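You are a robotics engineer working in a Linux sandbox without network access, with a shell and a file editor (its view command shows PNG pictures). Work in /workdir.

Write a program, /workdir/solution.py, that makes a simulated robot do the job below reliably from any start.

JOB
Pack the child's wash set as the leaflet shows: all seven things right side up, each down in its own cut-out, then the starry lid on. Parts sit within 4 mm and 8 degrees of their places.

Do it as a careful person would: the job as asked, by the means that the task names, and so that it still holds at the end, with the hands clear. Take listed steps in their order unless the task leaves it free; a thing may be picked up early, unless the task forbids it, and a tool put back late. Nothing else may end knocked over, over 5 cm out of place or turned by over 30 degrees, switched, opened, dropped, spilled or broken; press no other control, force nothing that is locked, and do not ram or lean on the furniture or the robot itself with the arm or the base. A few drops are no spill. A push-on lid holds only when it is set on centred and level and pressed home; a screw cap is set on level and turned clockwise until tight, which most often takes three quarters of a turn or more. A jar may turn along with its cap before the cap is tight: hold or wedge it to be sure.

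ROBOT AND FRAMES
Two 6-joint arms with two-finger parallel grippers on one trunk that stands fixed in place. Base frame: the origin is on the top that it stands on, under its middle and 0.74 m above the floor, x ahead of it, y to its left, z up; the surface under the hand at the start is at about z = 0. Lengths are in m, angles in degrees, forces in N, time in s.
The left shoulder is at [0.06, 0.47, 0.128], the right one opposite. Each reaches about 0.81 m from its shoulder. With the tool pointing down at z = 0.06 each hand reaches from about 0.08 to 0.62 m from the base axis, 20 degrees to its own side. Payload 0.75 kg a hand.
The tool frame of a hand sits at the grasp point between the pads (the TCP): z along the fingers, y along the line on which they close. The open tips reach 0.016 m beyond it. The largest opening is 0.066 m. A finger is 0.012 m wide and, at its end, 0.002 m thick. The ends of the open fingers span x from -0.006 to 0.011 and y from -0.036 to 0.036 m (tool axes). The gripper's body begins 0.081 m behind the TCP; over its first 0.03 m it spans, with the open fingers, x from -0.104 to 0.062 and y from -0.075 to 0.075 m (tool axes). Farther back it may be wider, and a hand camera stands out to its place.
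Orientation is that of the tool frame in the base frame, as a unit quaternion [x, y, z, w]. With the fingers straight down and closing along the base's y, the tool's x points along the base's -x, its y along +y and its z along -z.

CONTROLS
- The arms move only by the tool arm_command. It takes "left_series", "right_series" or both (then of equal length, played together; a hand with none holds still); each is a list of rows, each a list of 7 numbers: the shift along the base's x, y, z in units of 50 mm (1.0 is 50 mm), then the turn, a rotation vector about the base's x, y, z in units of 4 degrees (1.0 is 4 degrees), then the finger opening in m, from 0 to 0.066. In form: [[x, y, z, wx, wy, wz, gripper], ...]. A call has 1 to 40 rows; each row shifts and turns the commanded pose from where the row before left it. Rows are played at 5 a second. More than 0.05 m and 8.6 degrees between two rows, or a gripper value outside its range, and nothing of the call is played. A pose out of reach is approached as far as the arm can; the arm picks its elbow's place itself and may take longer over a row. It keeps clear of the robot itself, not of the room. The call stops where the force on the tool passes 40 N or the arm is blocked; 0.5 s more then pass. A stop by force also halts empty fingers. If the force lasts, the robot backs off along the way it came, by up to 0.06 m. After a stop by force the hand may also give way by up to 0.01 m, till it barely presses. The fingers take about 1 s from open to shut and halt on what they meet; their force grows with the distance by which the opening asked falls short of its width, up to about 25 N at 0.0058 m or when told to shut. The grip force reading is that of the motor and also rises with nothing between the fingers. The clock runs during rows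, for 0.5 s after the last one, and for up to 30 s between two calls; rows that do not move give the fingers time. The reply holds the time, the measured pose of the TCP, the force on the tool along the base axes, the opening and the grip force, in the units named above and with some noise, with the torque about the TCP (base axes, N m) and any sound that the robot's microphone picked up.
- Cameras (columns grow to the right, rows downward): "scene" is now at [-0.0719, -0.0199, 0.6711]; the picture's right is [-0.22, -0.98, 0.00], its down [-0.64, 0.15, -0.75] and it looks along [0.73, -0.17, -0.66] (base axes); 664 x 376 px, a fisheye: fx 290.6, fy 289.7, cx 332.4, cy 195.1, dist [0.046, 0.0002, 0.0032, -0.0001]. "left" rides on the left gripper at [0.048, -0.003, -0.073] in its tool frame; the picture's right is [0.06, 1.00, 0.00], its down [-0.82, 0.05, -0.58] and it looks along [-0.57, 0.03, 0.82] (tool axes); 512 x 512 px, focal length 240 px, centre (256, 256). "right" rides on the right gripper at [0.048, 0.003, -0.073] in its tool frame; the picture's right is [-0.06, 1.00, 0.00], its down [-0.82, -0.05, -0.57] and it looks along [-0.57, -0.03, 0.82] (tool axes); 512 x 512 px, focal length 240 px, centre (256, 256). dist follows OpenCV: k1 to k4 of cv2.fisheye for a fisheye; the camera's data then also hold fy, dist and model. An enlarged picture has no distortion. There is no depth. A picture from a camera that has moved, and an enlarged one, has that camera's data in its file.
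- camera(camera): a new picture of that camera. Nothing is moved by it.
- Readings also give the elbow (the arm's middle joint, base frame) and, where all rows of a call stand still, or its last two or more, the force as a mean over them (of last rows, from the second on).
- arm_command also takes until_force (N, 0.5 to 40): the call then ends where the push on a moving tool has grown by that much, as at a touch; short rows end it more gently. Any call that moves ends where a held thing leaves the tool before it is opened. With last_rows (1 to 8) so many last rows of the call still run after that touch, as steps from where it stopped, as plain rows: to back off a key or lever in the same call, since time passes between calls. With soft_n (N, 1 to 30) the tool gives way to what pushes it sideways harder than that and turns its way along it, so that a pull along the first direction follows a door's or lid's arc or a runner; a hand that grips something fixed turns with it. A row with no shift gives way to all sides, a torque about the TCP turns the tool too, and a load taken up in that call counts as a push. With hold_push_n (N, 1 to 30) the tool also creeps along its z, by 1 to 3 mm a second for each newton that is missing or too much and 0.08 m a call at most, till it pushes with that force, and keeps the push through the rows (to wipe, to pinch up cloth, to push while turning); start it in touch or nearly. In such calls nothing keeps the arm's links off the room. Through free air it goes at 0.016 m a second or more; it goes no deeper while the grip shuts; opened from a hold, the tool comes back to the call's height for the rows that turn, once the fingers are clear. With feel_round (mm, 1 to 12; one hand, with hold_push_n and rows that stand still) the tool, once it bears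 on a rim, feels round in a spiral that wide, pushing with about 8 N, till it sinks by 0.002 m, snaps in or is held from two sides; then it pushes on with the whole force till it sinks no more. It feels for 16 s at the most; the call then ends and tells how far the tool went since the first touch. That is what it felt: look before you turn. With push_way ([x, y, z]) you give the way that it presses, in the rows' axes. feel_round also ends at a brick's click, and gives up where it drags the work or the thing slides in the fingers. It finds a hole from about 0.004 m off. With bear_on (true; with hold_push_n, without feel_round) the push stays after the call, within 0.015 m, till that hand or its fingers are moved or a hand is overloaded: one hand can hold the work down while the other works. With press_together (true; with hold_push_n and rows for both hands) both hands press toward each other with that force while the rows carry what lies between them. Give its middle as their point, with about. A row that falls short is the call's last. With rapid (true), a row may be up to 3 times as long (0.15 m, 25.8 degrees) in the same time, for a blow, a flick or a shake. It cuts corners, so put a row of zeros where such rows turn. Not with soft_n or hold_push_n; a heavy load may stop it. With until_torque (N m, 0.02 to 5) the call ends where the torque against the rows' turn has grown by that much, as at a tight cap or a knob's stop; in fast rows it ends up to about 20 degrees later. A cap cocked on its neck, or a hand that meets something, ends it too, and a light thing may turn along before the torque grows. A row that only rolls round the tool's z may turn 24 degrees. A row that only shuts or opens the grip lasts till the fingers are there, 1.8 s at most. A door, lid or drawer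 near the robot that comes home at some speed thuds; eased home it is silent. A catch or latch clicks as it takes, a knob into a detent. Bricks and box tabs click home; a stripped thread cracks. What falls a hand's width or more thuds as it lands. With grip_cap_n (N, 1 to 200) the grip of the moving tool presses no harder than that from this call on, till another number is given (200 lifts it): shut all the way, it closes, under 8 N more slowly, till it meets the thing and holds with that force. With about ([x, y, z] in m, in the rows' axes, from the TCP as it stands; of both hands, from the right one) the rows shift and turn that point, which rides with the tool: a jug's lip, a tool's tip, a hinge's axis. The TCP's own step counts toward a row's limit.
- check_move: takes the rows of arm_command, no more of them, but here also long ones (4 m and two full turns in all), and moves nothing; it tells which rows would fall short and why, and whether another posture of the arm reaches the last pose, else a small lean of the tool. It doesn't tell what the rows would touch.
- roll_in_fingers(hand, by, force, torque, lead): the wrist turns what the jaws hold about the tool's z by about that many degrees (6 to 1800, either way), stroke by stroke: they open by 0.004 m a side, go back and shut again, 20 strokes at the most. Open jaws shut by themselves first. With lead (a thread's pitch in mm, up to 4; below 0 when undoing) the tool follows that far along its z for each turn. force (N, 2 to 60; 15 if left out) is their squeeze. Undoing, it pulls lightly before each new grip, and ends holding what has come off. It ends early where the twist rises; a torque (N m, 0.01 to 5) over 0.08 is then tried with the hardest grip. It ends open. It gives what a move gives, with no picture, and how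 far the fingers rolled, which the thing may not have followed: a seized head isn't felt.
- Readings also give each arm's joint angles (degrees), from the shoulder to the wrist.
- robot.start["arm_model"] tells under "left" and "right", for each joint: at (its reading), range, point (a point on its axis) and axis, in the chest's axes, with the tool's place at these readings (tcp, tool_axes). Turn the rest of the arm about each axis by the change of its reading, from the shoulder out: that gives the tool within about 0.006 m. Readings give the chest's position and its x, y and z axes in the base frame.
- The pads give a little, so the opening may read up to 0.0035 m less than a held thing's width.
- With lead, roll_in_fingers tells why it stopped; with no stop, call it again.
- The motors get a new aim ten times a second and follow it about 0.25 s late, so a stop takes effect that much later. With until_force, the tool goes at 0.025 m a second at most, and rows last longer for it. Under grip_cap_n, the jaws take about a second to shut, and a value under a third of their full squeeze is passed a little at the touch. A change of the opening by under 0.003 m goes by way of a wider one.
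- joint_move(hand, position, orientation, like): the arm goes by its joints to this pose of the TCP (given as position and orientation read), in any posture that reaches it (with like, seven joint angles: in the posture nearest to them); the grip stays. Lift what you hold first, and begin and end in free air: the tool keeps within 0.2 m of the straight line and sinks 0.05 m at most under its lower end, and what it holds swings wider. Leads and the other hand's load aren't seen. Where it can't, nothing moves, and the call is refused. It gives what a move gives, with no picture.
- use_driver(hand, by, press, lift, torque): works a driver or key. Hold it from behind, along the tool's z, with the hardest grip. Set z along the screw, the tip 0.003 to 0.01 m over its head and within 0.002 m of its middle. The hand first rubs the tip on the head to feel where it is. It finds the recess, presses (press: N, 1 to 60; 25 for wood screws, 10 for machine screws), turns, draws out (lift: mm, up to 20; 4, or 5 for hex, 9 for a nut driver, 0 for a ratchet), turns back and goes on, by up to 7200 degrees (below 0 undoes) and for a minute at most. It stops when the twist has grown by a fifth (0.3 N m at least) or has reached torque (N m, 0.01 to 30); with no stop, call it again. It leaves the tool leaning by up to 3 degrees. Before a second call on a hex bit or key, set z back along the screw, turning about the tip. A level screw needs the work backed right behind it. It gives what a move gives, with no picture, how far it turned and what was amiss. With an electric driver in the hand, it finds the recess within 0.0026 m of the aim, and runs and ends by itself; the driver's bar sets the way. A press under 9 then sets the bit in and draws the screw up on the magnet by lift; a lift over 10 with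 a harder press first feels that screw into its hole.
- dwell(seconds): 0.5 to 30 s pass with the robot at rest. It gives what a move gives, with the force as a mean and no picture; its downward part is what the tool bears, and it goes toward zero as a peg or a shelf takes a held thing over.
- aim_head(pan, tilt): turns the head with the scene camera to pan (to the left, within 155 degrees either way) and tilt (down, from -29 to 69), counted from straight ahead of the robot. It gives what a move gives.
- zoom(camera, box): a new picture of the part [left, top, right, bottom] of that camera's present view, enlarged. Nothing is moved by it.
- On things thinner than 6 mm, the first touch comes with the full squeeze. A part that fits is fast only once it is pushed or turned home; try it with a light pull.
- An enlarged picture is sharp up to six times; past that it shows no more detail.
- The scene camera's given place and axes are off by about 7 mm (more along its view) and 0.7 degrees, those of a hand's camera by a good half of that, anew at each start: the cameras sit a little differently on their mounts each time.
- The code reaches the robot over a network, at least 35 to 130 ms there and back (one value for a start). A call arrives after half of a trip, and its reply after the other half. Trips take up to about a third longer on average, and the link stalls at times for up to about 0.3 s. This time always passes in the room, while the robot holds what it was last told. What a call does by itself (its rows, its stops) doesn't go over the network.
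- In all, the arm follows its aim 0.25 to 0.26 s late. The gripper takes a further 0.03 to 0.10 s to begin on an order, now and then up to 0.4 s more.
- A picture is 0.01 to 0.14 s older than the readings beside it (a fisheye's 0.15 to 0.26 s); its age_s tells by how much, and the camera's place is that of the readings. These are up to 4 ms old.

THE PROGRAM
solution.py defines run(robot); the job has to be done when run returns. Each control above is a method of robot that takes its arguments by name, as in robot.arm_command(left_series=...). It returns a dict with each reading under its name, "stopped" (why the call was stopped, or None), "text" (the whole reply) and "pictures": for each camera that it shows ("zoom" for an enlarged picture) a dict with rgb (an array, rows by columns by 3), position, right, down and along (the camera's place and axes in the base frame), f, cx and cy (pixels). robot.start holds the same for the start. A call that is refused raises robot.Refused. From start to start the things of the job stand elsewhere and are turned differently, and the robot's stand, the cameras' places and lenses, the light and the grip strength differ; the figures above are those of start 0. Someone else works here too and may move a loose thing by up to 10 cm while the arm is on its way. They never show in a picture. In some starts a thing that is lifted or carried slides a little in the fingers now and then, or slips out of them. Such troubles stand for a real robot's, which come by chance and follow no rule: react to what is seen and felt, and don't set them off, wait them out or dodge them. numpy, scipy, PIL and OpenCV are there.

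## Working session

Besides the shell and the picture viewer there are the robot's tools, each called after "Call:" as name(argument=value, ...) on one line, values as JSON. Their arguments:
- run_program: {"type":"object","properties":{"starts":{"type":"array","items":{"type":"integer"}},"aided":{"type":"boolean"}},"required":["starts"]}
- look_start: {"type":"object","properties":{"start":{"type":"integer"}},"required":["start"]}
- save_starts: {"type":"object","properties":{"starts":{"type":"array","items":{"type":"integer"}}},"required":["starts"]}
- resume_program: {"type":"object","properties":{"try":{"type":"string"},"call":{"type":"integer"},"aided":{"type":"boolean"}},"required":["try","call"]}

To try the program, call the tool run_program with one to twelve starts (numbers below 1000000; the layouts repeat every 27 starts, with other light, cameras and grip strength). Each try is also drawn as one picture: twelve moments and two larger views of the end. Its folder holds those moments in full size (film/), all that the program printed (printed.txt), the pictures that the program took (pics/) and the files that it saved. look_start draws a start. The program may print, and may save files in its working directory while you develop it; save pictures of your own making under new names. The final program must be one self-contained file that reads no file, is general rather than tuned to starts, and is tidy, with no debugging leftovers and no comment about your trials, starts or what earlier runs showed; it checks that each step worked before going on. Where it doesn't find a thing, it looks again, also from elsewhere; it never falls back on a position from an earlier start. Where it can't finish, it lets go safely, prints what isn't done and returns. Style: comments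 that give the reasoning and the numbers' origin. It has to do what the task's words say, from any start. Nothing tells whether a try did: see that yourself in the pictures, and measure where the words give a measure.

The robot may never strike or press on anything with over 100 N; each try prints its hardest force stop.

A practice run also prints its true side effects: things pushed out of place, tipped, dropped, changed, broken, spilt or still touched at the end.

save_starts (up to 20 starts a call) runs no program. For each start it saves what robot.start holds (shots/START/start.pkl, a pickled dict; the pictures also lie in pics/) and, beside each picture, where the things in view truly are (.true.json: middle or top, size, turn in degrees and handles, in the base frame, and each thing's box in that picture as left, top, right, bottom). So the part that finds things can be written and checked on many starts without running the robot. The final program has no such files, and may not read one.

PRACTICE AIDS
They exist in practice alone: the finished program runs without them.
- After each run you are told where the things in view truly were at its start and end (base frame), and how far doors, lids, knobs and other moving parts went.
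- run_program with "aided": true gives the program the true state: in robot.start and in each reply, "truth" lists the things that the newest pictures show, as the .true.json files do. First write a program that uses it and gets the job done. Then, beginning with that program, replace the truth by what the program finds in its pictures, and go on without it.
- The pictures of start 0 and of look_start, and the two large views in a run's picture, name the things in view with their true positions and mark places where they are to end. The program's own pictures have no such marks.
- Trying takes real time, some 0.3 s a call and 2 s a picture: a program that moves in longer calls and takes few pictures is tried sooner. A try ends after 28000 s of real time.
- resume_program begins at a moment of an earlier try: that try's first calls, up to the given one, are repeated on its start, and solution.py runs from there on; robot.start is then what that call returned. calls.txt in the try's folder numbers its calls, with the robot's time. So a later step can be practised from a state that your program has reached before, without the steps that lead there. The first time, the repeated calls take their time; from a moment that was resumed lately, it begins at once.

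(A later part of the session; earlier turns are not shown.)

```bash
cd /workdir; cat src/20_shapes.py src/25_models.py
```

```text
# --------------------------------------------------------------------------------------
# Shapes. Each is known to the cameras by the borders of its own colour. A border is given
# as points, the directions along it, and the directions in which the colour ends.
# --------------------------------------------------------------------------------------

class Solid:
    """An upright convex prism with rounded edges."""

    def __init__(self, outline, low, high, rounding=0.0, glossy=False, spacing=2.5):
        self.outline, self.low, self.high = outline, low, high
        self.rounding, self.glossy = rounding, glossy
        self.corners = np.vstack([at_height(outline, low), at_height(outline, high)])
        core, n = grown(outline, -rounding), len(outline)
        foot, top = at_height(core, low + rounding), at_height(core, high - rounding)
        self.normals = np.vstack([at_height(side_normals(outline), 0), [0, 0, -1], [0, 0, 1]])
        self.offsets = np.r_[(self.normals[:n, :2] * outline).sum(1), -low, high]
        side = np.arange(n)
        faces = np.c_[np.r_[side, side, side], np.r_[[n] * n, [n + 1] * n, np.roll(side, 1)]]
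        self.points, self.along, line = sample_lines(
            np.vstack([foot, top, foot]),
            np.vstack([np.roll(foot, -1, 0), np.roll(top, -1, 0), top]), spacing)
        self.faces = faces[line]

    def silhouette(self, eye):
        """The edges between a face that the eye sees and one that it doesn't.

        A glossy side that is only grazed mirrors the table, so its top edge counts as well.
        """
        lit = unit(eye - self.points)[:, None] @ self.normals[self.faces].transpose(0, 2, 1)
        seen, grazed = lit[:, 0] > 0, lit[:, 0] < 0.25
        on = seen[:, 0] != seen[:, 1]
        if self.glossy:
            on |= seen.all(1) & (grazed[:, 0] != grazed[:, 1])
        points, along = self.points[on], self.along[on]
        out = unit(np.cross(along, points - eye))
        averted = self.normals[self.faces[np.arange(len(on)), lit[:, 0].argmin(1)]][on]
        out *= np.sign((out * averted).sum(1))[:, None]
        return points + self.rounding * out, along, out

    def covers(self, points, eye, margin=0.0):
        """Which of the points lie behind this solid as the eye sees them."""
        start = points @ self.normals.T - self.offsets - margin
        rate = (eye - points) @ self.normals.T
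        cut = -start / np.where(abs(rate) < 1e-9, 1e-9, rate)
        enter = np.where(rate < 0, cut, 0).max(1)
        leave = np.where(rate >= 0, cut, 1).min(1)
        return np.maximum(enter, 0) < np.minimum(leave, 1)


def flat_border(outline, z, spacing, closed=True):
    """The border along a level outline that has the colour on its left."""
    corners = at_height(outline, z)
    count = len(corners) - (not closed)
    points, along, _ = sample_lines(corners[:count], np.roll(corners, -1, 0)[:count], spacing)
    return points, along, np.cross(along, [0, 0, 1.0])


def joined(borders):
    return tuple(np.vstack(column) for column in zip(*borders))


def some(border, keep):
    return tuple(column[keep] for column in border)


class Thing:
    """A thing made of solids, with its origin under its middle and its length along x.

    The first solid is its coloured body; the others are pale.
    turns: how often in a full turn it fits its place.
    grip: (x, z, width): the fingertips' place on it, and its width there.
    prints: borders on its top. blanks: (outline, z) of areas there that lack its colour.
    plain: a test for the points of its silhouettes that do show the colour's border.
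    """

    def __init__(self, name, colour, solids, turns, grip, prints=(), blanks=(), plain=None):
        self.name, self.colour, self.solids, self.turns = name, colour, solids, turns
        self.grip_x, self.grip_z, self.width = grip
        self.prints, self.blanks, self.plain = list(prints), blanks, plain
        self.corners = np.vstack([solid.corners for solid in solids])
        self.size = np.ptp(self.corners, axis=0)
        self.top = solids[0].high
        self.radius = np.linalg.norm(self.corners[:, :2], axis=1).max()

    def borders(self, eye):
        body, found = self.solids[0], []
        for solid in self.solids:
            points, along, out = solid.silhouette(eye)
            keep = self.plain(points) if self.plain else np.ones(len(points), bool)
            others = [other for other in self.solids[1:] if other is not solid]
            if solid is not body:       # a pale part shows where it stands before the body
                behind = eye + (points + 2 * out - eye) * 3
                keep &= body.covers(behind, eye) & ~body.covers(points, eye, 0.5)
                for other in others:
                    keep &= ~other.covers(behind, eye)
                out = -out
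            found.append(some((points, along, out), keep))
        if eye[2] > self.top + 10:
            found += self.prints
        found = joined(found)
        for other in self.solids[1:]:
            found = some(found, ~other.covers(found[0], eye, -0.8))
        return found

    def patches(self, eye):
        """Convex patches, back to front, that make its picture: (corners, coloured)."""
        solids = sorted(self.solids, key=lambda s: -np.linalg.norm(s.corners.mean(0) - eye))
        patches = [(solid.corners, solid is self.solids[0]) for solid in solids]
        if eye[2] > self.top + 10:
            patches += [(at_height(outline, z), False) for outline, z in self.blanks]
        return patches


class Box:
    """The box: 266 x 201 x 48 with 3 mm walls; its insert lies between 5 and 15 mm up."""

    name, colour, turns = 'box', 'teal', 1
    FLOOR, INSERT, RIM = 5.0, 15.0, 48.0
    OUTER, INNER = rectangle(266, 201), rectangle(260, 195)

    def __init__(self, cut_outs):
        self.cut_outs = cut_outs        # thing: outline, for those that are still empty
        self.solids = [Solid(self.OUTER, 0, self.RIM, spacing=5)]
        self.corners, self.top, self.radius = self.solids[0].corners, self.INSERT, 167.0
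        self.size = np.ptp(self.corners, axis=0)
        self.lips = {thing: (flat_border(outline, self.INSERT, 3), flat_border(outline, self.FLOOR, 3))
                     for thing, outline in cut_outs.items()}
        self.seam = flat_border(self.INNER[::-1], self.INSERT, 5)
        self.rim = flat_border(self.INNER[::-1], self.RIM, 5)

    def borders(self, eye):
        def passes(border, z, outline):
            """Whether the line of sight to each point is inside the outline at that height."""
            points = border[0]
            crossing = points + (eye - points) * (z - points[:, 2:]) / (eye[2] - points[:, 2:])
            outline = outline.astype(np.float32)
            return np.array([cv2.pointPolygonTest(outline, (x, y), True) > 0.7 for x, y, _ in crossing])

        # A cut-out's teal floor ends at the lip on the near side, at the wall's foot on the far.
        within = [self.seam]
        for thing, outline in self.cut_outs.items():
            lip, foot = self.lips[thing]
            within += [some(lip, passes(lip, self.FLOOR, outline)),
                       some(foot, passes(foot, self.INSERT, outline))]
        within = joined(within)
        return joined([some(within, passes(within, self.RIM, self.INNER)),
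                       some(self.rim, passes(self.rim, self.INSERT, grown(self.INNER, -2))),
                       self.solids[0].silhouette(eye)])

    def patches(self, eye):
        patches = [(self.corners, True), (at_height(self.INNER, self.INSERT), False)]
        patches += [(at_height(grown(outline, -2), 10), True) for outline in self.cut_outs.values()]
        for corner, following in zip(self.OUTER, np.roll(self.OUTER, -1, 0)):
            wall = np.array([corner, following])
            patches.append((np.vstack([at_height(wall, self.INSERT), at_height(wall, self.RIM)]), True))
        return patches


class Fingers:
    """The straight edges near the fingertips, in the tool frame, as the hand's camera sees them."""

    name, colour = 'fingers', 'dark'
    TIP = np.array([2.5, 0.0, 16.0])    # midway between the middles of the two tips

    def __init__(self, opening):
        self.opening = opening

    def section(self, back, side):
        """A finger's corners so far behind its tip: a 10 x 1.8 mm end that widens as a wedge."""
        near, far = 5 + 0.2 * back, -5 - 0.367 * back
        inner, outer = 0.103 * back - 0.13, 1.64 + 0.443 * back
        corners = np.array([[near, inner, -back], [near, outer, -back],
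                            [far, outer, -back], [far, inner, -back]])
        return (corners + [0, self.opening / 2, 0]) * [1, side, 1] + self.TIP

    def borders(self, eye):
        lines = []
        for side in (-1, 1):
            tip = self.section(0, side)
            lines += [(self.section(20, side)[1], tip[1], [1, 0, 0]), (tip[0], tip[3], [0, -side, 0]),
                      (tip[3], self.section(35, side)[3], [0, -side, 0])]
        starts, ends, outs = np.array(lines).transpose(1, 0, 2)
        points, along, line = sample_lines(starts, ends, 1.2)
        return points, along, outs[line]


# The set, as measured in close pictures. The tips grip 11 mm up, so that they stay just
# above the insert when a thing is down in its 10 mm deep cut-out.
ROUND = 24      # a round thing is tried at this many turns


def carton(name, colour, length, width, height):
    """Along one edge of its top runs a band of another colour, three waves long."""
    x = np.linspace(-length / 2, length / 2, 37)[1:-1]
    wave = np.c_[x, -width * (0.361 + 0.052 * np.sin(6 * np.pi * (x / length + 0.5)))]
    return Thing(name, colour, [Solid(rectangle(length, width), 0, height, 1.3, glossy=True)], 2,
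                 (0, 11, width), [flat_border(wave, height, 2.5, closed=False)],
                 [(rectangle(length, 0.14 * width, 0, -0.43 * width), height)],
                 lambda p: (p[:, 1] > -0.28 * width) | (p[:, 2] < height - 2))


def tin(name, colour, diameter, height):
    """A coloured cap, 9 mm deep, on a pale pot."""
    return Thing(name, colour, [Solid(circle(diameter), height - 9, height, 1.3),
                                Solid(circle(diameter - 2, sides=12), 0, height - 9)],
                 ROUND, (0, 11, diameter), plain=lambda p: p[:, 2] > height - 9.5)


def shampoo():
    label = rectangle(59.3, 26.7, -9.9)
    return Thing('shampoo', 'green', [Solid(rectangle(76.2, 40, -9.9), 0, 26, 6, glossy=True),
                                      Solid(rectangle(20, 24, 38), 2, 24)],
                 1, (-8, 11, 40), [flat_border(label[::-1], 26, 2.5)], [(label, 26)],
                 lambda p: (p[:, 0] < 20) | (abs(p[:, 1]) > 14))


def boat():
    """Hull, cabin and funnel."""
    return Thing('bath boat', 'red',
                 [Solid(mirrored([(-31, -18), (11, -18), (31, -4)]), 0, 24.5, 2.5, glossy=True),
                  Solid(rectangle(25.7, 22, -11.2), 23, 32, 1.5),
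                  Solid(circle(10, -11.2, 0, 12), 32, 39, 1)], 1, (-7, 11, 36))


def starry_lid():
    """A 21 mm deep lid with a round knob. The dots among its stars serve as marks."""
    dots = [(-128.9, 51.5, 5.4), (-123.1, -89.8, 6.1), (-116.2, -30.6, 7.1), (-103.8, -6.2, 6.7),
            (-92.8, -22.7, 6.9), (-72.7, 83.2, 5.9), (-61.1, -17.3, 7.0), (-39.3, 87.5, 7.1),
            (-24.6, 97.1, 5.7), (-22.9, -44.5, 5.7), (-2.8, -76.6, 6.2), (-1.6, 85.4, 5.1),
            (12.0, -85.0, 6.6), (51.9, 7.3, 5.9), (55.2, 74.4, 6.7), (65.4, -20.1, 7.6),
            (82.9, -55.8, 5.0), (121.8, 99.4, 6.6)]
    return Thing('lid', 'teal', [Solid(rectangle(275, 210), 0, 21, 0.5, spacing=5),
                                 Solid(circle(29, sides=12), 21, 47)], 1, (0, 29, 29),
                 [flat_border(circle(d, x, y, 8)[::-1], 21, 5) for x, y, d in dots],
                 plain=lambda p: np.hypot(p[:, 0], p[:, 1]) > 30)


# The leaflet's order: each thing, the middle of its cut-out in the box, and that cut-out's
# outline, which leaves 1.5 mm all round.
STEPS = [(carton('toothbrush carton', 'orange', 160, 22, 22), (-33, 67), rectangle(163, 25)),
         (tin('balm tin', 'pink', 34, 22), (94, 63), circle(37, sides=16)),
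         (carton('tooth gel carton', 'blue', 108, 30, 26), (-60, 14), rectangle(111, 33)),
         (shampoo(), (64, 6), mirrored([(-49.5, -21.5), (29.5, -21.5), (29.5, -13.5), (49.5, -13.5)])),
         (carton('soap carton', 'yellow', 62, 44, 24), (-82, -52), rectangle(65, 47)),
         (tin('cream tin', 'purple', 48, 24), (-3, -52), circle(51, sides=16)),
         (boat(), (77, -55), mirrored([(-32.5, -19.5), (11.5, -19.5), (32.5, -4.8)]))]
THINGS = [thing for thing, _, _ in STEPS]
CUT_OUTS = {thing: outline + middle for thing, middle, outline in STEPS}
LID = starry_lid()
HOMES = {thing: pose((*middle, Box.FLOOR)) for thing, middle, _ in STEPS}
HOMES[LID] = pose((0, 0, Box.RIM - 18))     # its 3 mm top rests on the rim
```

```bash
cd /workdir; cat src/30_vision.py src/35_scene.py
```

```text
# --------------------------------------------------------------------------------------
# Seeing
# --------------------------------------------------------------------------------------

# Hue, its half range, and the usual saturation, once the beige table is made neutral.
COLOURS = {'red': (2, 15, 0.7), 'orange': (28, 14, 0.7), 'yellow': (52, 15, 0.75),
           'green': (120, 45, 0.5), 'teal': (191, 20, 0.62), 'blue': (225, 18, 0.68),
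           'purple': (264, 22, 0.58), 'pink': (320, 28, 0.26)}
EDGE_NOISE = 0.8    # px for one point; one alone is good to 0.2, but neighbours err alike


def camera_pose(data):
    T = np.eye(4)
    u, _, vt = np.linalg.svd(np.array([data['right'], data['down'], data['along']]).T)
    T[:3, :3] = u @ vt
    T[:3, 3] = 1000 * np.asarray(data['position'])
    return T


def white_balance(rgb):
    """Gains that take most of the tint out of the table, the largest pale area in view.

    A quarter of it is left in, lest the table turn pink where it lies in bluish shade.
    """
    pixels = rgb[::4, ::4].reshape(-1, 3).astype(float)
    most = pixels.max(1)
    pale = (pixels.min(1) > 0.5 * most) & (most >= np.percentile(most, 50))
    table = np.median(pixels[pale], 0) + 1 if pale.sum() > 200 else np.ones(3)
    return (table[1] / table) ** 0.75


class Picture:
    """A pinhole picture, the place it was taken from, and what is known to hide parts of it."""

    def __init__(self, data, place, gain):
        self.rgb = data['rgb'].astype(np.float32) * np.float32(gain)
        self.place, self.f = place, data['f']
        self.centre = np.array([data['cx'], data['cy']]) - 0.5
        self.size = np.array(self.rgb.shape[1::-1])
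        self.hidden = np.zeros(self.rgb.shape[:2], np.uint8)
        self.hsv = cv2.cvtColor(self.rgb, cv2.COLOR_RGB2HSV)
        self.maps = {}
        self.index = next(COUNTER); self.gain = gain  #DBG

    def project(self, points):
        local = apply(inverse(self.place), points)
        return local[..., :2] / np.maximum(local[..., 2:], 1.0) * self.f + self.centre

    def on_plane(self, pixels, z):
        rays = np.c_[(np.atleast_2d(pixels) - self.centre) / self.f, np.ones(len(pixels))]
        rays = rays @ self.place[:3, :3].T
        eye = self.place[:3, 3]
        return eye + rays * ((z - eye[2]) / np.minimum(rays[:, 2], -0.05))[:, None]

    def colour(self, name):
        """How strongly each pixel has the colour: 0 for none, about 1 for the usual."""
        if name not in self.maps:
            hue, saturation, value = cv2.split(self.hsv)
            if name == 'dark':
                dim, bright = np.log(np.percentile(value, [20, 85]) + [5, 6])
                strength = np.clip((bright - np.log(value + 5)) / (bright - dim), 0, 1) ** 1.5
            else:
                middle, spread, usual = COLOURS[name]
                near = np.clip(2.5 - 2 * abs(wrap(hue - middle)) / spread, 0, 1)
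                chroma = saturation * value / (value + 12)      # black has no hue to trust
                strength = near * np.maximum(chroma - 0.04, 0) / usual
            self.maps[name] = strength.astype(np.float32)
        return self.maps[name]

    def cover(self, points, margin=3):
        """A mask of the convex body with these corners."""
        mask = np.zeros_like(self.hidden)
        hull = cv2.convexHull(np.clip(self.project(points), -9000, 9000).astype(np.int32))
        cv2.fillConvexPoly(mask, hull, 1)
        if margin:
            cv2.polylines(mask, [hull], True, 1, 2 * margin)
        return mask

    def mask(self, placed, margin=3):
        """A mask of shapes at their places, given as (shape, place)."""
        mask = np.zeros_like(self.hidden)
        for shape, place in placed:
            for solid in shape.solids:
                mask |= self.cover(apply(place, solid.corners), margin)
        return mask


def pick_pixels(image, pixels, outside=0.0):
    pixels = pixels.astype(np.float32)
    return cv2.remap(image, pixels[..., 0], pixels[..., 1], cv2.INTER_LINEAR,
                     borderMode=cv2.BORDER_CONSTANT, borderValue=outside)


def find_borders(picture, colour, pixels, normals, reach):
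    """Looks along each normal for the end of the colour: (offsets in px, which were found)."""
    width = int(np.clip(reach, 4, 12))                  # of the two windows, in half pixels
    offsets = np.arange(-2 * reach - width - 5, 2 * reach + width + 6) / 2
    lines = pixels[:, None] + offsets[:, None] * normals[:, None]
    aside = normals[:, None, ::-1] * [1, -1]
    strength = sum(pick_pixels(picture.colour(colour), lines + k * aside) for k in (-1, 0, 1)) / 3
    total = np.cumsum(strength, 1)
    at = np.arange(width + 5, len(offsets) - width - 5)
    inside = (total[:, at - 2] - total[:, at - 2 - width]) / width
    outside = (total[:, at + 1 + width] - total[:, at + 1]) / width
    step = (inside - outside) / (inside + 0.25)         # relative, as glare pales the colour
    best = np.argmax(step - 0.2 * abs(offsets[at]) / reach, 1)
    rows = np.arange(len(best))
    found = step[rows, best] > 0.4
    # The colour's strength isn't linear in the pixels, so the fine place comes from the
    # steepest change between the two sides' own colours.
    near = at[best][:, None] + np.arange(-5, 6)
    rgb = sum(pick_pixels(picture.rgb, lines[rows[:, None], near] + k * aside) for k in (-1, 0, 1))
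    change = rgb[:, -2] - rgb[:, 1]
    slope = ((rgb[:, 2:] - rgb[:, :-2]) * change[:, None]).sum(2)
    peak = slope.max(1)
    found &= peak > 0.3 * (change ** 2).sum(1)          # the rim of a glare is soft
    weight = np.maximum(slope - 0.4 * peak[:, None], 0) + 1e-6
    return (weight * offsets[near[:, 1:-1]]).sum(1) / weight.sum(1), found


class Fit:
    """A fitted pose, its uncertainty in its own axes, and how well the picture bears it out."""

    def __init__(self, place, covariance, hits, share):
        self.place, self.covariance, self.hits, self.share = place, covariance, hits, share
        self.score = 0.0        # of the match that it came from


def fit(shape, picture, guess, spread, reaches=(10, 6, 4, 3, 3), hidden=None, start=None):
    """Moves a shape till its borders lie on the picture's. spread: how far off the guess may be."""
    hidden = picture.hidden if hidden is None else picture.hidden | hidden
    stiffness = np.zeros((7, 7))
    spread = np.asarray(spread, float)
    stiffness[:6, :6] = np.linalg.inv(spread) if spread.ndim == 2 else np.diag(spread ** -2)
    stiffness[6, 6] = 0.3 ** -2         # the seventh unknown: px by which the colour spreads
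    place, bloom = guess if start is None else start, 0.0
    for reach in reaches:
        view = inverse(picture.place) @ place
        points, along, out = shape.borders(inverse(view)[:3, 3])
        pixels = picture.project(apply(place, points))
        normals = unit(picture.project(apply(place, points + 0.1 * along)) - pixels)[:, ::-1] * [1, -1]
        outward = picture.project(apply(place, points + 0.1 * out)) - pixels
        normals *= np.sign((normals * outward).sum(1))[:, None]
        shown = ((pixels > 6) & (pixels < picture.size - 7)).all(1) & (apply(view, points)[:, 2] > 15)
        shown[shown] = hidden[tuple(pixels[shown].round().astype(int).T[::-1])] == 0
        if shown.sum() < 8:
            return Fit(guess, np.linalg.inv(stiffness)[:6, :6], 0, 0.0)
        points, pixels, normals = points[shown], pixels[shown], normals[shown]
        offsets, found = find_borders(picture, shape.colour, pixels, normals, reach)
        seen = pixels + offsets[:, None] * normals
        for scale in (reach / 2, reach / 3, reach / 5):
            view = inverse(picture.place) @ place
            local = apply(view, points)
            flat = local[:, :2] / local[:, 2:]
            miss = ((seen - flat * picture.f - picture.centre) * normals).sum(1) - bloom
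            pull = (np.c_[normals, -(normals * flat).sum(1)] * picture.f / local[:, 2:]) @ view[:3, :3]
            slopes = np.c_[pull, np.radians(np.cross(points, pull)), np.ones(len(pull))]
            weight = found / (1 + (miss / scale) ** 2) ** 2 / max(EDGE_NOISE, scale) ** 2
            information = slopes.T @ (slopes * weight[:, None]) + stiffness
            strain = np.r_[to_step(inverse(guess) @ place), bloom]
            step = np.linalg.solve(information, slopes.T @ (weight * miss) - stiffness @ strain)
            place, bloom = place @ from_step(step), bloom + step[6]
    hits = found & (abs(miss - slopes @ step) < 1.0)
    result = Fit(place, np.linalg.inv(information)[:6, :6], int(hits.sum()), hits.mean())
    dbg_fit(shape, picture, guess, spread, reaches, hidden, start, result, (pixels, seen, found, hits, bloom, miss - slopes @ step, points))  #DBG
    return result


def match(shape, picture, near, reach, yaws, hidden=None):
    """Slides and turns a shape over a level plane: [(score up to 1, pose)], the best first.

    near gives its height and lie. The picture is first redrawn as seen from straight above,
    so that one template serves for every place.
    """
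    cell = max(1.5, shape.radius / 55)
    middle = apply(near, shape.corners.mean(0))
    level, eye = apply(near, [0, 0, shape.top])[2], picture.place[:3, 3]
    half = int((shape.radius + 35) / cell)
    span = np.arange(-half - int(reach / cell), half + int(reach / cell) + 1) * cell
    grid = np.stack(np.broadcast_arrays(middle[0] + span, middle[1] + span[:, None], level), -1)
    known = 1 - (picture.hidden if hidden is None else picture.hidden | hidden)
    above = pick_pixels(known * np.clip(picture.colour(shape.colour) * 5 - 1.6, -1, 1), picture.project(grid))
    known = pick_pixels(known, picture.project(grid))
    results = []
    for yaw in yaws:
        place = pose(middle, rz=yaw) @ shifted(near, -middle)
        coloured, body = np.zeros((2, 2 * half + 1, 2 * half + 1), np.uint8)
        for corners, has_colour in shape.patches(apply(inverse(place), eye)):
            rays = apply(place, corners) - eye
            flat = (eye + rays * (level - eye[2]) / rays[:, 2:] - middle)[:, :2] / cell + half
            hull = cv2.convexHull((flat * 16).astype(np.int32))
            cv2.fillConvexPoly(coloured, hull, int(has_colour), shift=4)
            cv2.fillConvexPoly(body, hull, 1, shift=4)
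        bare = cv2.dilate(body, np.ones((7, 7), np.uint8)) - coloured
        template = np.float32(coloured / max(coloured.sum(), 1) - bare / bare.sum()) / 2
        _, score, _, at = cv2.minMaxLoc(cv2.matchTemplate(above, template, cv2.TM_CCORR))
        shown = (abs(template) * known[at[1]:, at[0]:][:len(body), :len(body)]).sum()
        results.append((score / max(shown, 0.4), shifted(place, [span[at[0] + half], span[at[1] + half], 0])))
    return sorted(results, key=lambda result: -result[0])


def locate(shape, picture, near, reach, yaws, spread, hidden=None, heights=(0,), rough=3):
    """Matches a shape within reach of a place and fits it there. None if it isn't there.

    rough: mm by which the match may be off, which sets how far the fit looks at first.
    """
    matches = sorted((found for z in heights
                      for found in match(shape, picture, shifted(near, [0, 0, z]), reach, yaws, hidden)),
                     key=lambda found: -found[0])
    blur = int(np.clip(rough * picture.f / np.linalg.norm((picture.place - near)[:3, 3]), 6, 24))
    best = None
    for score, start in matches[:4]:
        if score < 0.3:
            break
        level = shifted(start, [0, 0, near[2, 3] - start[2, 3]])
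        found = fit(shape, picture, level, spread, (blur, blur, blur // 2 + 3, 6, 4, 3, 3), hidden, start)
        found.score = score
        if best is None or found.share > best.share:
            best = found
        if best.share > 0.8:
            break
    return best if best and best.share > 0.4 and best.hits >= 12 else None


# --------------------------------------------------------------------------------------
# The table as the head sees it
# --------------------------------------------------------------------------------------

ON_TABLE = [10, 10, 1.5, 0.5, 0.5, 6]   # spread of a guess for a thing that lies flat


class Head:
    """The scene camera. Its place is given only to 7 mm and 0.7 degrees, and is corrected."""

    AIMS = [(5, 55), (25, 50), (-15, 50), (5, 66)]      # the first shows the whole table

    def __init__(self, robot):
        self.robot, self.lens = robot, robot.start['pictures']['scene']
        self.correction, self.gain, self.aim, self.given = np.eye(4), None, None, None

    def turn_to(self, aim):
        if aim != self.aim:
            self.robot.aim_head(pan=aim[0], tilt=aim[1])
            self.aim = aim
            self.given = camera_pose(self.robot.camera(camera='scene')['pictures']['scene'])
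            next(COUNTER)  #DBG

    def look(self, points):
        """An enlarged, undistorted picture that takes in these points."""
        local = apply(inverse(self.given @ self.correction), points)
        angle = np.arctan2(np.linalg.norm(local[:, :2], axis=1), local[:, 2])[:, None]
        bent = angle * (1 + self.lens['dist'][0] * angle ** 2)
        pixels = unit(local[:, :2]) * bent * self.lens['f'] + [self.lens['cx'], self.lens['cy']]
        box = square_about(pixels, 60, self.lens['rgb'].shape[1::-1])
        data = self.robot.zoom(camera='scene', box=box)['pictures']['zoom']
        if self.gain is None:
            self.gain = white_balance(data['rgb'])
        return Picture(data, self.given @ self.correction, self.gain)


def square_about(pixels, least, size):
    """A square box round these pixels that stays within a picture of that size."""
    low, high = np.clip(pixels.min(0), 0, size), np.clip(pixels.max(0), 0, size)
    side = np.clip((high - low).max(), least, min(size))
    corner = np.clip((low + high - side) / 2, 0, np.subtract(size, side))
    return [int(v) for v in (*corner, *(corner + side))]


def levelled(place, z=0.0):
    return pose((place[0, 3], place[1, 3], z), rz=yaw_of(place))


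def on_board(points):
    """From the leaflet's own (rightward, upward) to its frame: it leans back by 27 degrees."""
    right, up = np.asarray(points, float).T
    return np.c_[up * np.sin(np.radians(27)), -right, up * np.cos(np.radians(27))]


BOARD = on_board([(-210, 0), (210, 0), (210, 297), (-210, 297)])        # an A3 sheet


def find_leaflet(picture):
    """The middle of the leaflet's foot, found by the three teal lids in its bottom row."""
    lids = [np.array(outline, float) for outline in (
        [(-186, 37), (-127, 26), (-116, 63), (-175, 75)], [(-74, 33), (7, 17), (25, 73), (-58, 91)],
        [(82, 15), (171, 15), (171, 84), (82, 84)])]
    inside, outside = (on_board(np.vstack([flat_border(grown(lid, by), 0, 14)[0][:, :2]
                                           for lid in lids for by in rings]))
                       for rings in ((-3, -11), (3, 9)))
    teal = np.clip(picture.colour('teal') * 3 - 0.8, 0, 1)
    best = np.array([560.0, 0, 0])
    for reach, steps in (((200, 280, 24), (29, 41, 9)), ((14, 14, 6), (9, 9, 9))):
        x, y, yaws = (np.linspace(b - r, b + r, n) for b, r, n in zip(best, reach, steps))
        places = at_height(np.stack(np.meshgrid(x, y), -1).reshape(-1, 2), 0)[:, None]
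        scores = np.array([
            sum(sign * pick_pixels(teal, picture.project(places + apply(pose(rz=yaw), marks))).mean(1)
                for sign, marks in ((1, inside), (-1, outside))) for yaw in yaws])
        turn, at = np.unravel_index(scores.argmax(), scores.shape)
        best = np.r_[places[at, 0, :2], yaws[turn]]
    note('leaflet', best, scores.max())  #DBG
    return pose((*best[:2], 0), rz=best[2]) if scores.max() > 0.55 else None


def find_edge(picture, start, way, length):
    """How far from the base, along way, the pale table ends. start: a line across the way."""
    steps = np.arange(0, length, 3.0)
    points = np.linspace(*start, 25)[:, None] + steps[:, None] * way
    value = np.log(pick_pixels(picture.hsv[..., 2], picture.project(points), np.nan) + 10)
    drop = np.median(np.nan_to_num(value[:, :-6] - value[:, 6:]), 0)
    first = np.argmax(drop > 0.7 * drop.max())
    return (points[0, first + 5] @ way) if drop.max() > 0.1 else None


class Table:
    """Where everything stands, as last seen."""

    HALVES = [at_height(rectangle(720, 640, 370, y), 0) for y in (290, -230)]

    def __init__(self, robot):
        self.head = Head(robot)
        self.places, self.packed = {}, []
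        self.box, self.box_place, self.leaflet = Box(CUT_OUTS), None, None
        self.edges = {}

    def set_packed(self, packed):
        self.packed = packed
        self.box = Box({thing: outline for thing, outline in CUT_OUTS.items() if thing not in packed})

    def contents(self, box_place):
        return [(thing, box_place @ HOMES[thing]) for thing in self.packed]

    def survey(self, wanted):
        """Looks for the box and all that is loose, from other aims too till the wanted is seen."""
        self.places = {}
        for aim in Head.AIMS:
            self.head.turn_to(aim)
            pictures = [self.head.look(half) for half in self.HALVES]
            if not self.find_fixtures(pictures):
                continue
            for thing in [LID] + THINGS:
                if thing not in self.packed and thing not in self.places:
                    found = self.search(thing, pictures)
                    if found:
                        self.places[thing] = found.place
            if wanted in self.places:
                return
        raise Setback(f"I can't see the {wanted.name}" if self.box_place is not None else "I can't see the box")

    def find_fixtures(self, pictures):
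        """The box, which also levels the camera, the leaflet and the table's edges."""
        for picture in pictures[::-1]:
            if self.leaflet is None:
                self.leaflet = find_leaflet(picture)
        found = self.search(self.box, pictures)
        if not found:
            return False
        if self.box_place is None:
            self.box_place = levelled(found.place)
            move = self.box_place @ inverse(found.place)
            self.head.correction = inverse(self.head.given) @ move @ self.head.given
            for picture in pictures:
                picture.place = move @ picture.place
            self.leaflet = find_leaflet(pictures[1]) if self.leaflet is not None else None
            self.edges = {
                'left': find_edge(pictures[0], ([400, 440, 0], [700, 440, 0]), np.array([0, 1, 0]), 400),
                'far': find_edge(pictures[0], ([660, 380, 0], [660, 520, 0]), np.array([1, 0, 0]), 300),
                'right': find_edge(pictures[1], ([450, -440, 0], [720, -440, 0]), np.array([0, -1, 0]), 300)}
            note('edges', self.edges, 'correction', to_step(self.head.correction))  #DBG
        else:
            self.box_place = levelled(found.place)
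        return True

    def search(self, shape, pictures):
        """The best fit of a shape at any of the largest patches of its colour."""
        best = None
        for picture in pictures:
            hidden = np.zeros_like(picture.hidden)
            if self.leaflet is not None:
                hidden |= picture.cover(apply(self.leaflet, BOARD), 0)
            if shape is LID:
                hidden |= picture.mask([(self.box, self.box_place)], 1)
            elif shape is self.box and LID in self.places:
                hidden |= picture.mask([(LID, self.places[LID])], 1)
            patches = (picture.colour(shape.colour) > 0.4) & (hidden == 0)
            _, _, stats, middles = cv2.connectedComponentsWithStats(patches.astype(np.uint8))
            middles = picture.on_plane(middles[1:], shape.top)
            area = stats[1:, 4] * (np.linalg.norm(middles - picture.place[:3, 3], axis=1) / picture.f) ** 2
            area *= (middles[:, 1] > -560) & (middles[:, 0] > -80) & (middles[:, 0] < 820)
            for patch in np.argsort(-area)[:2]:
                if area[patch] < 0.1 * shape.size[0] * shape.size[1]:
                    break
                found = self.identify(shape, picture, pose((*middles[patch, :2], 0)), hidden)
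                if found and (best is None or found.score * found.share > best.score * best.share):
                    best = found
        note('search', shape.name, *((best.score, best.share, best.hits, best.place[:3, 3], yaw_of(best.place)) if best else ()))  #DBG
        return best

    def identify(self, shape, picture, near, hidden):
        if shape is self.box:
            spread = ON_TABLE if self.box_place is not None else [10, 10, 15, 2, 2, 6]
            return locate(shape, picture, near, 190, range(0, 360, 4), spread, hidden)
        if shape is LID:        # its outline is the same either way round, but its dots aren't
            found = locate(shape, picture, near, 190, range(0, 180, 4), ON_TABLE, hidden)
            if found:
                turned = fit(shape, picture, found.place @ pose(rz=180), ON_TABLE, (4, 3, 3), hidden)
                turned.score = found.score
                return max(found, turned, key=lambda f: f.hits)
            return None
        yaws = [0] if shape.turns == ROUND else range(0, 360, 5 if shape.radius > 60 else 10)
        return locate(shape, picture, near, shape.radius, yaws, ON_TABLE, hidden)
```

```bash
cd /workdir; cat src/40_arm.py src/50_plan.py
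```

```text
# --------------------------------------------------------------------------------------
# An arm with its gripper and camera
# --------------------------------------------------------------------------------------

# Links as robot.start['arm_model'] has them; the upper arm has a kink of 60 mm.
UPPER_ARM, KINK = np.hypot(60, 300), np.degrees(np.arctan2(60, 300))
FOREARM, HAND = 300.0, 199.8
WIDEST = 66.0


def tool_pose(place, yaw, lean=0.0):
    """Fingers down, their tips leaning toward yaw; the camera is on the side away from yaw."""
    return pose(place, 0, 180 - lean, yaw)


def joint_frames(side, q):
    """The frames at the shoulder, at the elbow, at the wrist and of the tool."""
    shoulder = pose((60, 470 * side, 128), 0, q[1], -side * q[0])
    elbow = shoulder @ pose((60, 0, 300), 0, q[2])
    wrist = elbow @ pose((0, 0, FOREARM), 0, q[4], -side * q[3])
    return shoulder, elbow, wrist, wrist @ pose((0, 0, HAND), rz=-side * q[5])


def joints_for(side, T):
    """The joint angles for a tool pose, elbow up; None if it is too far."""
    x, y, z = T[:3, 3] - HAND * T[:3, 2] - [60, 470 * side, 128]
    cosine = (x * x + y * y + z * z - UPPER_ARM ** 2 - FOREARM ** 2) / (2 * UPPER_ARM * FOREARM)
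    if abs(cosine) >= 1:
        return None
    bend = np.arccos(cosine)
    raised = np.arctan2(np.hypot(x, y), z) - np.arctan2(FOREARM * np.sin(bend), UPPER_ARM + FOREARM * cosine)
    azimuth, raised, bend = np.degrees([np.arctan2(y, x), raised, bend])
    M = pose(ry=raised + bend, rz=azimuth)[:3, :3].T @ T[:3, :3]
    twist, pitch, roll = np.degrees([np.arctan2(M[1, 2], M[0, 2]), np.arccos(np.clip(M[2, 2], -1, 1)),
                                     np.arctan2(M[2, 1], -M[2, 0])])
    return np.array([-side * azimuth, raised - KINK, bend + KINK, -side * twist, pitch, -side * roll])


class Arm:
    """Poses given to it and told by it are true ones, as far as its cameras have shown them.

    Its joints stick: each moves only while its command leads it by a certain angle, one for
    each way. These leads are added to every path, and are learned anew from every free move.
    """

    SLACK = np.array([0.33, 0.6, 0.45, 0.2, 0.2, 0.45])     # half the span between the leads
    SAG = np.array([0, -0.5, -0.1, 0, -0.1, 0])             # their middle
    STILL = np.array([0.015, 0.015, 0.025, 0.05, 0.05, 0.08])   # what the readings resolve

    def __init__(self, robot, hand):
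        self.robot, self.hand, self.side = robot, hand, 1 if hand == 'left' else -1
        self.shoulder = np.array([60, 470 * self.side, 128.0])
        self.turn, self.shift = np.eye(3), np.zeros(3)      # from read poses to true ones
        self.levelled, self.gain = False, None
        self.forward, self.backward = self.SAG + self.SLACK, self.SAG - self.SLACK
        self.take_readings(robot.start)
        self.command, self.in_step, self.asked = self.joints, False, WIDEST
        self.given_mount = inverse(self.read) @ camera_pose(robot.start['pictures'][hand])
        self.mount = self.given_mount
        self.held, self.hold = None, None       # a thing, and its pose in the tool frame

    def take_readings(self, reply):
        self.read = pose(1000 * np.array(reply[self.hand + '_position']))
        self.read[:3, :3] = Rotation.from_quat(reply[self.hand + '_orientation']).as_matrix()
        self.opening = 1000 * reply[self.hand + '_opening']
        CLOCK[0] = reply['time_s']; self.force = reply[self.hand + '_ft_force']  #DBG

    @property
    def joints(self):
        """From the pose, which is read more finely than the joints are."""
        return joints_for(self.side, self.read)

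    @property
    def tool(self):
        T = shifted(self.read, self.shift)
        T[:3, :3] = self.turn @ T[:3, :3]
        return T

    def as_read(self, T):
        T = shifted(T, -self.shift)
        T[:3, :3] = self.turn.T @ T[:3, :3]
        return T

    def solve(self, T):
        return joints_for(self.side, self.as_read(T))

    def correct(self, true_tool):
        """The readings are off by a few degrees and mm, and by much the same in all postures."""
        self.turn = true_tool[:3, :3] @ self.read[:3, :3].T
        self.shift = true_tool[:3, 3] - self.read[:3, 3]
        self.levelled = True

    def rows(self, commands):
        rows, last = [], joint_frames(self.side, self.command)[3]
        for q in commands:
            T = joint_frames(self.side, q)[3]
            step = np.r_[(T - last)[:3, 3], to_step(T @ inverse(last))[3:]]
            parts = int(max(np.linalg.norm(step[:3]) / 48, np.linalg.norm(step[3:]) / 8.4)) + 1
            rows += [(step / parts / [50, 50, 50, 4, 4, 4]).tolist() + [self.asked / 1000]] * parts
            last = T
        return rows

    def play(self, commands):
        rows = self.rows(commands)
        for first in range(0, len(rows), 40):
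            reply = self.robot.arm_command(**{self.hand + '_series': rows[first:first + 40]})
            self.take_readings(reply)
            if reply['stopped']:
                self.command, self.in_step = self.joints, False
                raise Setback(f"the {self.hand} arm was stopped: {reply['stopped']}")
        self.command = commands[-1]

    def follow(self, path, free=True):
        """Goes through joint angles, a row for each. free: nothing will be touched."""
        start = self.joints
        at, lead, last_way, commands = start, self.command - start, np.zeros(6), []
        for q in path:
            way = np.sign(q - at) * (abs(q - at) > self.STILL)
            lead = np.select([way > 0, way < 0], [self.forward, self.backward], lead)
            if not commands:            # take up the slack first, so that all joints set off together
                commands.append(at + lead)
            at, last_way = np.where(way != 0, q, at), np.where(way != 0, way, last_way)
            commands.append(at + lead)
        self.play(commands)
        MOVES.append((CLOCK[0], self.hand, start, np.array(path), commands[-1], self.joints, self.forward.copy(), self.backward.copy(), last_way, free, self.force))  #DBG
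        if free:
            short = at - self.joints
            stuck = abs(self.joints - start) < self.STILL
            change = np.clip(np.where(stuck, short + 0.15 * last_way * self.SLACK, 0.7 * short),
                             -self.SLACK, self.SLACK)
            self.forward = self.forward + change * np.select([last_way > 0, last_way < 0], [1, 0.2 * ~stuck])
            self.backward = self.backward + change * np.select([last_way < 0, last_way > 0], [1, 0.2 * ~stuck])

    def straight(self, goal, step=15.0, free=True):
        """Goes to a nearby pose in a straight line, by so many mm a row."""
        start = self.tool
        move = np.r_[(goal - start)[:3, 3], to_step(goal @ inverse(start))[3:]]
        count = int(max(np.linalg.norm(move[:3]) / step, np.linalg.norm(move[3:]) / 4)) + 1
        path = []
        for part in np.arange(1, count + 1) / count:
            T = shifted(start, part * move[:3])
            T[:3, :3] = from_step(part * move)[:3, :3] @ start[:3, :3]
            path.append(self.solve(T))
        if any(q is None or abs(q[5] - self.joints[5]) > 90 or abs(q[5]) > 174 for q in path):
            raise Setback(f'the {self.hand} arm is at the end of its reach')
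        self.follow(path, free)

    def settle(self, goal, within=0.4, step=15.0):
        """Goes to a nearby pose, and again while the readings say that it isn't there."""
        for _ in range(3):
            self.straight(goal, step)
            miss = to_step(inverse(goal) @ self.tool)
            note('   settle', miss)  #DBG
            if np.linalg.norm(miss[:3]) < within and np.linalg.norm(miss[3:]) < within:
                break

    def resume(self):
        """At the start and after a stop the commanded pose isn't known; a joint move sets it."""
        T = shifted(self.read, [0, 0, 5])
        reply = self.robot.joint_move(hand=self.hand, position=(T[:3, 3] / 1000).tolist(),
                                      orientation=Rotation.from_matrix(T[:3, :3]).as_quat().tolist())
        self.take_readings(reply)
        self.command, self.in_step = joints_for(self.side, T), not reply['stopped']

    def grip(self, opening):
        self.asked = float(np.clip(opening, 0, WIDEST))
        self.play([self.command] * 2)

    def look(self, points=None):
        """A picture from the hand, enlarged round these points, with the fingers masked."""
        if points is None:
            data = self.robot.camera(camera=self.hand)['pictures'][self.hand]
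        else:
            lens = self.robot.start['pictures'][self.hand]
            local = apply(inverse(self.tool @ self.mount), points)
            pixels = local[:, :2] / np.maximum(local[:, 2:], 20) * lens['f'] + [lens['cx'], lens['cy']]
            box = square_about(pixels, 200, lens['rgb'].shape[1::-1])
            data = self.robot.zoom(camera=self.hand, box=box)['pictures']['zoom']
        self.read = camera_pose(data) @ inverse(self.given_mount)       # the joints creep a little
        if self.gain is None:
            self.gain = white_balance(data['rgb'])
        picture = Picture(data, self.tool @ self.mount, self.gain)
        fingers = Fingers(self.opening)
        for side in (-1, 1):
            wedge = np.vstack([fingers.section(0, side), fingers.section(70, side)])
            picture.hidden |= picture.cover(apply(self.tool, wedge), 6)
        return picture

    def find_fingertips(self):
        """The camera sits some mm off its given place; the fingertips show where it is."""
        self.grip(40)
        fingers = Fingers(self.opening)
        picture = self.look(apply(self.tool, at_height(rectangle(70, 80), 10)))
        picture.hidden[:] = 0
        found = fit(fingers, picture, self.tool, [4, 4, 4, 0.4, 0.4, 0.4], (50, 30, 15, 10, 6, 4))
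        note('fingers', self.hand, found.share, to_step(inverse(self.tool) @ found.place), self.gain)  #DBG
        if found.share > 0.7:
            self.mount = inverse(found.place) @ picture.place
        return found.share > 0.7


# --------------------------------------------------------------------------------------
# Keeping clear, and choosing grasps
# --------------------------------------------------------------------------------------

CLEAR = 66.0        # height for carrying: 18 mm over the box's rim, the highest thing near
LEANS = (0, 8, 16, 24, 30, 36, -8, -16, -24)


class Obstacles:
    """Upright or tilted blocks, each grown by a margin for what isn't known about it."""

    def __init__(self, table, without=(), box_open=False):
        blocks = []

        def add(place, corners, margin):
            low, high = np.min(corners, 0), np.max(corners, 0)
            blocks.append((inverse(place @ pose((low + high) / 2)), (high - low) / 2, margin))

        base = np.eye(4)
        add(base, [(-500, -900, -100), (1200, 900, 0)], 3)                  # the table's top
        add(base, [(0, 0, 0), (0, 0, 700)], 45)                             # the head's pole
        add(base, [(-20, -20, -50), (20, 20, -20)], 60)                     # and its foot
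        for y in (-470, 470):                                               # the arms' bases
            add(base, [(-15, y - 75, 0), (135, y + 75, 25)], 35)
            add(base, [(60, y, 0), (60, y, 130)], 80)
        # Walls stand 20 mm or more beyond the table; to its right is another, full of things.
        left, far, right = (table.edges.get(name) or usual
                            for name, usual in (('left', 560), ('far', 780), ('right', 580)))
        add(base, [(-500, left + 20, 0), (1200, left + 300, 900)], 12)
        add(base, [(far + 20, -900, 0), (far + 300, 900, 900)], 12)
        add(base, [(150, -right - 300, 0), (1200, -right - 20, 280)], 10)
        if table.leaflet is not None:
            add(table.leaflet @ pose(ry=27), [(0, -210, 0), (100, 210, 297)], 12)
        if table.box_place is not None and box_open:
            for x, y in ((1, 0), (-1, 0), (0, 1), (0, -1)):
                wall = rectangle(*((20, 235) if x else (300, 20)), 140 * x, 107.5 * y)
                add(table.box_place, np.vstack([at_height(wall, 0), at_height(wall, Box.RIM)]), 0)
            loose = table.contents(table.box_place)
        else:
            loose = [(table.box, table.box_place)] if table.box_place is not None else []
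        for shape, place in loose + list(table.places.items()):
            if shape not in without:
                for solid in shape.solids:
                    add(place, solid.corners, 2)
        frames, self.halves, self.margins = (np.array(column) for column in zip(*blocks))
        self.axes, self.origins = frames[:, :3, :3].reshape(-1, 3).T, frames[:, :3, 3].ravel()

    def distances(self, points):
        """From each point to each block; negative inside."""
        beyond = abs(points @ self.axes + self.origins).reshape(len(points), -1, 3) - self.halves
        outside = np.maximum(beyond, 0)
        deepest = np.maximum(np.maximum(beyond[..., 0], beyond[..., 1]), beyond[..., 2])
        return np.sqrt(np.einsum('ijk,ijk->ij', outside, outside)) + np.minimum(deepest, 0) - self.margins

    def gap(self, arm, T, q, body):
        """The least gap to the gripper's points (body, in the tool frame) and the links."""
        shoulder, elbow, wrist, tool = joint_frames(arm.side, q)
        links = np.vstack([apply(shoulder, [(0, 0, 290)]), apply(tool, [(0, 0, -150)]),
                           np.linspace(elbow[:3, 3], wrist[:3, 3], 6)])
        return min(self.distances(apply(T, body)).min(), self.distances(links).min() - 40)


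def gripper_points(opening):
    """The fingers and, filling out the span given for the body, a cross of three blocks."""
    fingers = Fingers(opening)
    sections = [fingers.section(back, side) for side in (-1, 1)
                for back in (0, 6, 12, 18, 24, 28, 32, 36, 42, 52, 66)]
    rail, camera, bracket = rectangle(52, 150, 2), rectangle(24, 28, 52), rectangle(46, 48, -81)
    blocks = [at_height(outline, z) for outline, heights in
              ((rail, (-81, -108)), (camera, (-64, -88)), (bracket, (-92, -138))) for z in heights]
    return np.vstack(sections + blocks + [[section[1:3].mean(0) for section in sections],
                                          flat_border(rail, -81, 35)[0]])


def outline_points(thing):
    low, high = thing.corners.min(0), thing.corners.max(0)
    outline = rectangle(*thing.size[:2], *(low + high)[:2] / 2)
    return np.vstack([at_height(outline, 0), flat_border(outline, 0, 30)[0]])


def grasp_of(thing, yaw, lean, roll=0):
    """The tool's pose in the thing's frame: leaning along the thing, and rolled across it.

    The camera sees 65 mm behind the fingers, so a longer thing is held nearer to that end.
    """
    back = max(thing.size[0] / 2 - 58, 0) if thing is not LID else 0
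    tips = (-back, 0, thing.grip_z + 0.087 * abs(lean) + 0.15 * abs(roll))
    return (pose((thing.grip_x, 0, 0), rz=yaw) @ pose(tips, rx=roll) @ tool_pose((0, 0, 0), 0, lean)
            @ pose(-Fingers.TIP))


def raised_clear(T, lowest):
    """A tool pose lifted straight up till a point at the height lowest is at CLEAR."""
    return shifted(T, [0, 0, CLEAR - lowest])


def comfortable(q):
    """Within the joints' ranges, with some degrees to spare for corrections."""
    return q is not None and 27 < q[2] < 170 and q[1] < 66 and 15 < q[4] < 119 and abs(q[5]) < 167


def strain(arm, T, lift, body, obstacles):
    """How awkward a pose at the table is, with the rise over it: about 0 to 3, or infinite."""
    above = shifted(T, [0, 0, lift])
    q, q_above = arm.solve(T), arm.solve(above)
    if not (comfortable(q) and comfortable(q_above)) or abs(q[5] - q_above[5]) > 90:
        return np.inf
    gap = obstacles.gap(arm, T, q, body)
    if gap < -4:
        return np.inf
    lean = 180 - tilt_of(T)
    stretch = max(50 - min(q[2], q_above[2]), 0)
    return (lean / 33) ** 2 + (stretch / 25) ** 2 + 1.2 * np.exp(-gap / 2.5) + (q[5] / 400) ** 2


class Move:
    """One pick and put: the arm, its grasp and opening, the thing's pose to be, and the cost."""

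    def __init__(self, cost, arm=None, grasp=None, opening=None, goal=None):
        self.cost, self.arm, self.grasp, self.opening, self.goal = cost, arm, grasp, opening, goal


class Planner:
    """Finds the easiest way to get a thing from where it lies to its place in the box."""

    def __init__(self, table, arms, thing):
        self.table, self.arms, self.thing = table, arms, thing
        self.start, self.home = table.places[thing], table.box_place @ HOMES[thing]
        in_box = thing is not LID and (abs(apply(inverse(table.box_place), self.start[:3, 3])[:2]) < [130, 98]).all()
        self.outside = Obstacles(table, [thing])
        self.inside = Obstacles(table, [thing], box_open=thing is not LID)
        self.around_start = self.inside if in_box else self.outside
        self.yaws = range(0, 360, 360 // ROUND if thing.turns == ROUND or thing is LID else 180)
        self.openings = [min(thing.width + room, WIDEST) for room in (18, 8)]
        self.bodies = {opening: gripper_points(opening) for opening in self.openings + [thing.width + 3]}
        self.known = {}

    def cost(self, arm, place, key, yaw, lean, roll, opening, obstacles):
        key = (arm, key, yaw % 360, lean, roll, opening)
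            lift = CLEAR - place[2, 3]
            self.known[key] = strain(arm, place @ grasp_of(self.thing, yaw, lean, roll), lift,
                                     self.bodies[opening], obstacles)

    def best(self, start, start_key, goal, goal_key, limit=np.inf):
        """The cheapest single move under a limit. The keys name the poses, to spare work."""
        best = Move(limit)
        before = self.around_start if start_key == 'start' else self.outside
        after = self.inside if goal_key == 'home' else self.outside
        turns = range(0, 360, 360 // self.thing.turns)
        # A rolled grasp reaches farther but holds askew; it only serves to fetch a thing nearer.
        rolls = (0, 8, -8, 15, -15) if goal_key != 'home' and len(self.yaws) == 2 else (0,)
        for arm in self.arms:
            for lean in LEANS:
                if 2 * (lean / 33) ** 2 >= best.cost:
                    continue
                for yaw in self.yaws:
                    pick, roll, opening = min(
                        (self.cost(arm, start, start_key, yaw, lean, roll, opening, before)
                         + 0.4 * narrow + abs(roll) / 10, roll, opening)
                        for roll in rolls for narrow, opening in enumerate(self.openings))
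                    if pick >= best.cost:
                        continue
                    for turn in turns:
                        cost = pick + self.cost(arm, goal, goal_key, yaw + turn, lean, 0,
                                                self.thing.width + 3, after) + 0.1 * (lean < 0)
                        if cost < best.cost:
                            best = Move(cost, arm, grasp_of(self.thing, yaw, lean, roll), opening,
                                        goal @ pose(rz=turn))
        return best

    def free_spots(self):
        """Poses on the table between the two arms where the thing would have room."""
        outline = outline_points(self.thing)
        spots = [pose((x, y, 0), rz=yaw) for x in range(100, 540, 40) for y in range(-240, 300, 40)
                 for yaw in (range(0, 360 // self.thing.turns, 30))]
        spots = [s for s in spots if self.outside.distances(apply(s, outline))[:, 1:].min() > 14]
        return sorted(spots, key=lambda s: np.linalg.norm((s[:2, 3] - [260, 0]) * [0.6, 1]))

    def plan(self, detour=1.5):
        """Straight home if that is easy enough, else to a spot from which it will be."""
        best = self.best(self.start, 'start', self.home, 'home')
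        best.final, total = True, best.cost
        for n, spot in enumerate(self.free_spots() if total > detour + 1 else []):
            if total <= detour + 1 or (n > 250 and np.isfinite(total)):
                break
            onward = self.best(spot, n, self.home, 'home', total - detour)
            if onward.arm:
                there = self.best(self.start, 'start', spot, n, total - detour - onward.cost)
                if there.arm:
                    best, total = there, there.cost + onward.cost + detour
                    best.final = False
        if not best.arm:
            raise Setback(f'no hand can get at the {self.thing.name} and its place')
        return best


def sweep(arm, goal, turn, via, share):
    """Tool poses, a row apart, along an arc about the shoulder, with the load kept level.

    turn: of the tool about the vertical. via: a place on the way, or None, and share: how
    much of the turn is made before it.
    """
    start = arm.tool
    rest = to_step(pose(rz=-turn) @ goal @ inverse(start)) * [0, 0, 0, 1, 1, 1]
    stops = [(start[:3, 3], 0)] + ([] if via is None else [(via, share)]) + [(goal[:3, 3], 1)]
    stops = np.array([(np.hypot(x, y), np.arctan2(y, x), z, part)
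                      for (x, y, z), part in ((place - arm.shoulder, part) for place, part in stops)])
    poses = []
    for a, b in zip(stops, stops[1:]):
        length = np.linalg.norm((b - a)[:3] * [1, max(a[0], b[0]), 1])
        count = int(max(length / 30, (b - a)[3] * np.hypot(turn, np.linalg.norm(rest)) / 6.5)) + 1
        for along in np.r_[np.arange(count) + 0.5, count] / count:      # half steps at both ends
            radius, azimuth, z, part = a + (b - a) * along
            T = pose(rz=turn * part) @ from_step(rest * part) @ start
            T[:3, 3] = arm.shoulder + [radius * np.cos(azimuth), radius * np.sin(azimuth), z]
            poses.append(T)
    return poses


def travel(arm, goal, obstacles):
    """Takes the hand, with what it holds, to a pose in free air by the first clear way."""
    body = gripper_points(max(arm.opening, arm.asked))
    if arm.held:
        body = np.vstack([body, apply(arm.hold, outline_points(arm.held))])
    if arm.solve(goal) is None:
        raise Setback(f'the {arm.hand} arm is at the end of its reach')
    enough = min(8, obstacles.gap(arm, arm.tool, arm.joints, body) - 2,
                 obstacles.gap(arm, goal, arm.solve(goal), body) - 2)
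    turn = wrap(yaw_of(goal @ pose(rz=90)) - yaw_of(arm.tool @ pose(rz=90)))
    height = max(arm.tool[2, 3], goal[2, 3])
    vias = [(None, 0)] + [(np.array([x, arm.side * y, z]), share)
                          for z in (height, max(height, 210)) for x, y in ((300, 200), (300, 80), (380, 330), (240, 300), (230, 130))
                          for share in (0.5, 0, 1)]
    best, best_gap = None, enough - 8
    for via, share in vias:
        for whole_turn in (turn, turn - np.copysign(360, turn)):
            path, gap = [arm.joints], np.inf
            for T in sweep(arm, goal, whole_turn, via, share):
                q = arm.solve(T)
                if q is None or q[2] < 20 or q[4] > 124 or abs(q[5]) > 174 or abs(q - path[-1]).max() > 30:
                    gap = -np.inf
                else:
                    path.append(q)
                    gap = min(gap, obstacles.gap(arm, T, q, body))
                if gap <= best_gap:
                    break
            if gap > best_gap:
                best, best_gap = path[1:], gap
        if best_gap >= enough:
            break
    note('travel', arm.hand, goal[:3, 3], 'via', via, 'gap', best_gap, 'of', enough, 'rows', best and len(best))  #DBG
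    if best is None:
        raise Setback(f'the {arm.hand} arm has no clear way')
    arm.follow(best)
```

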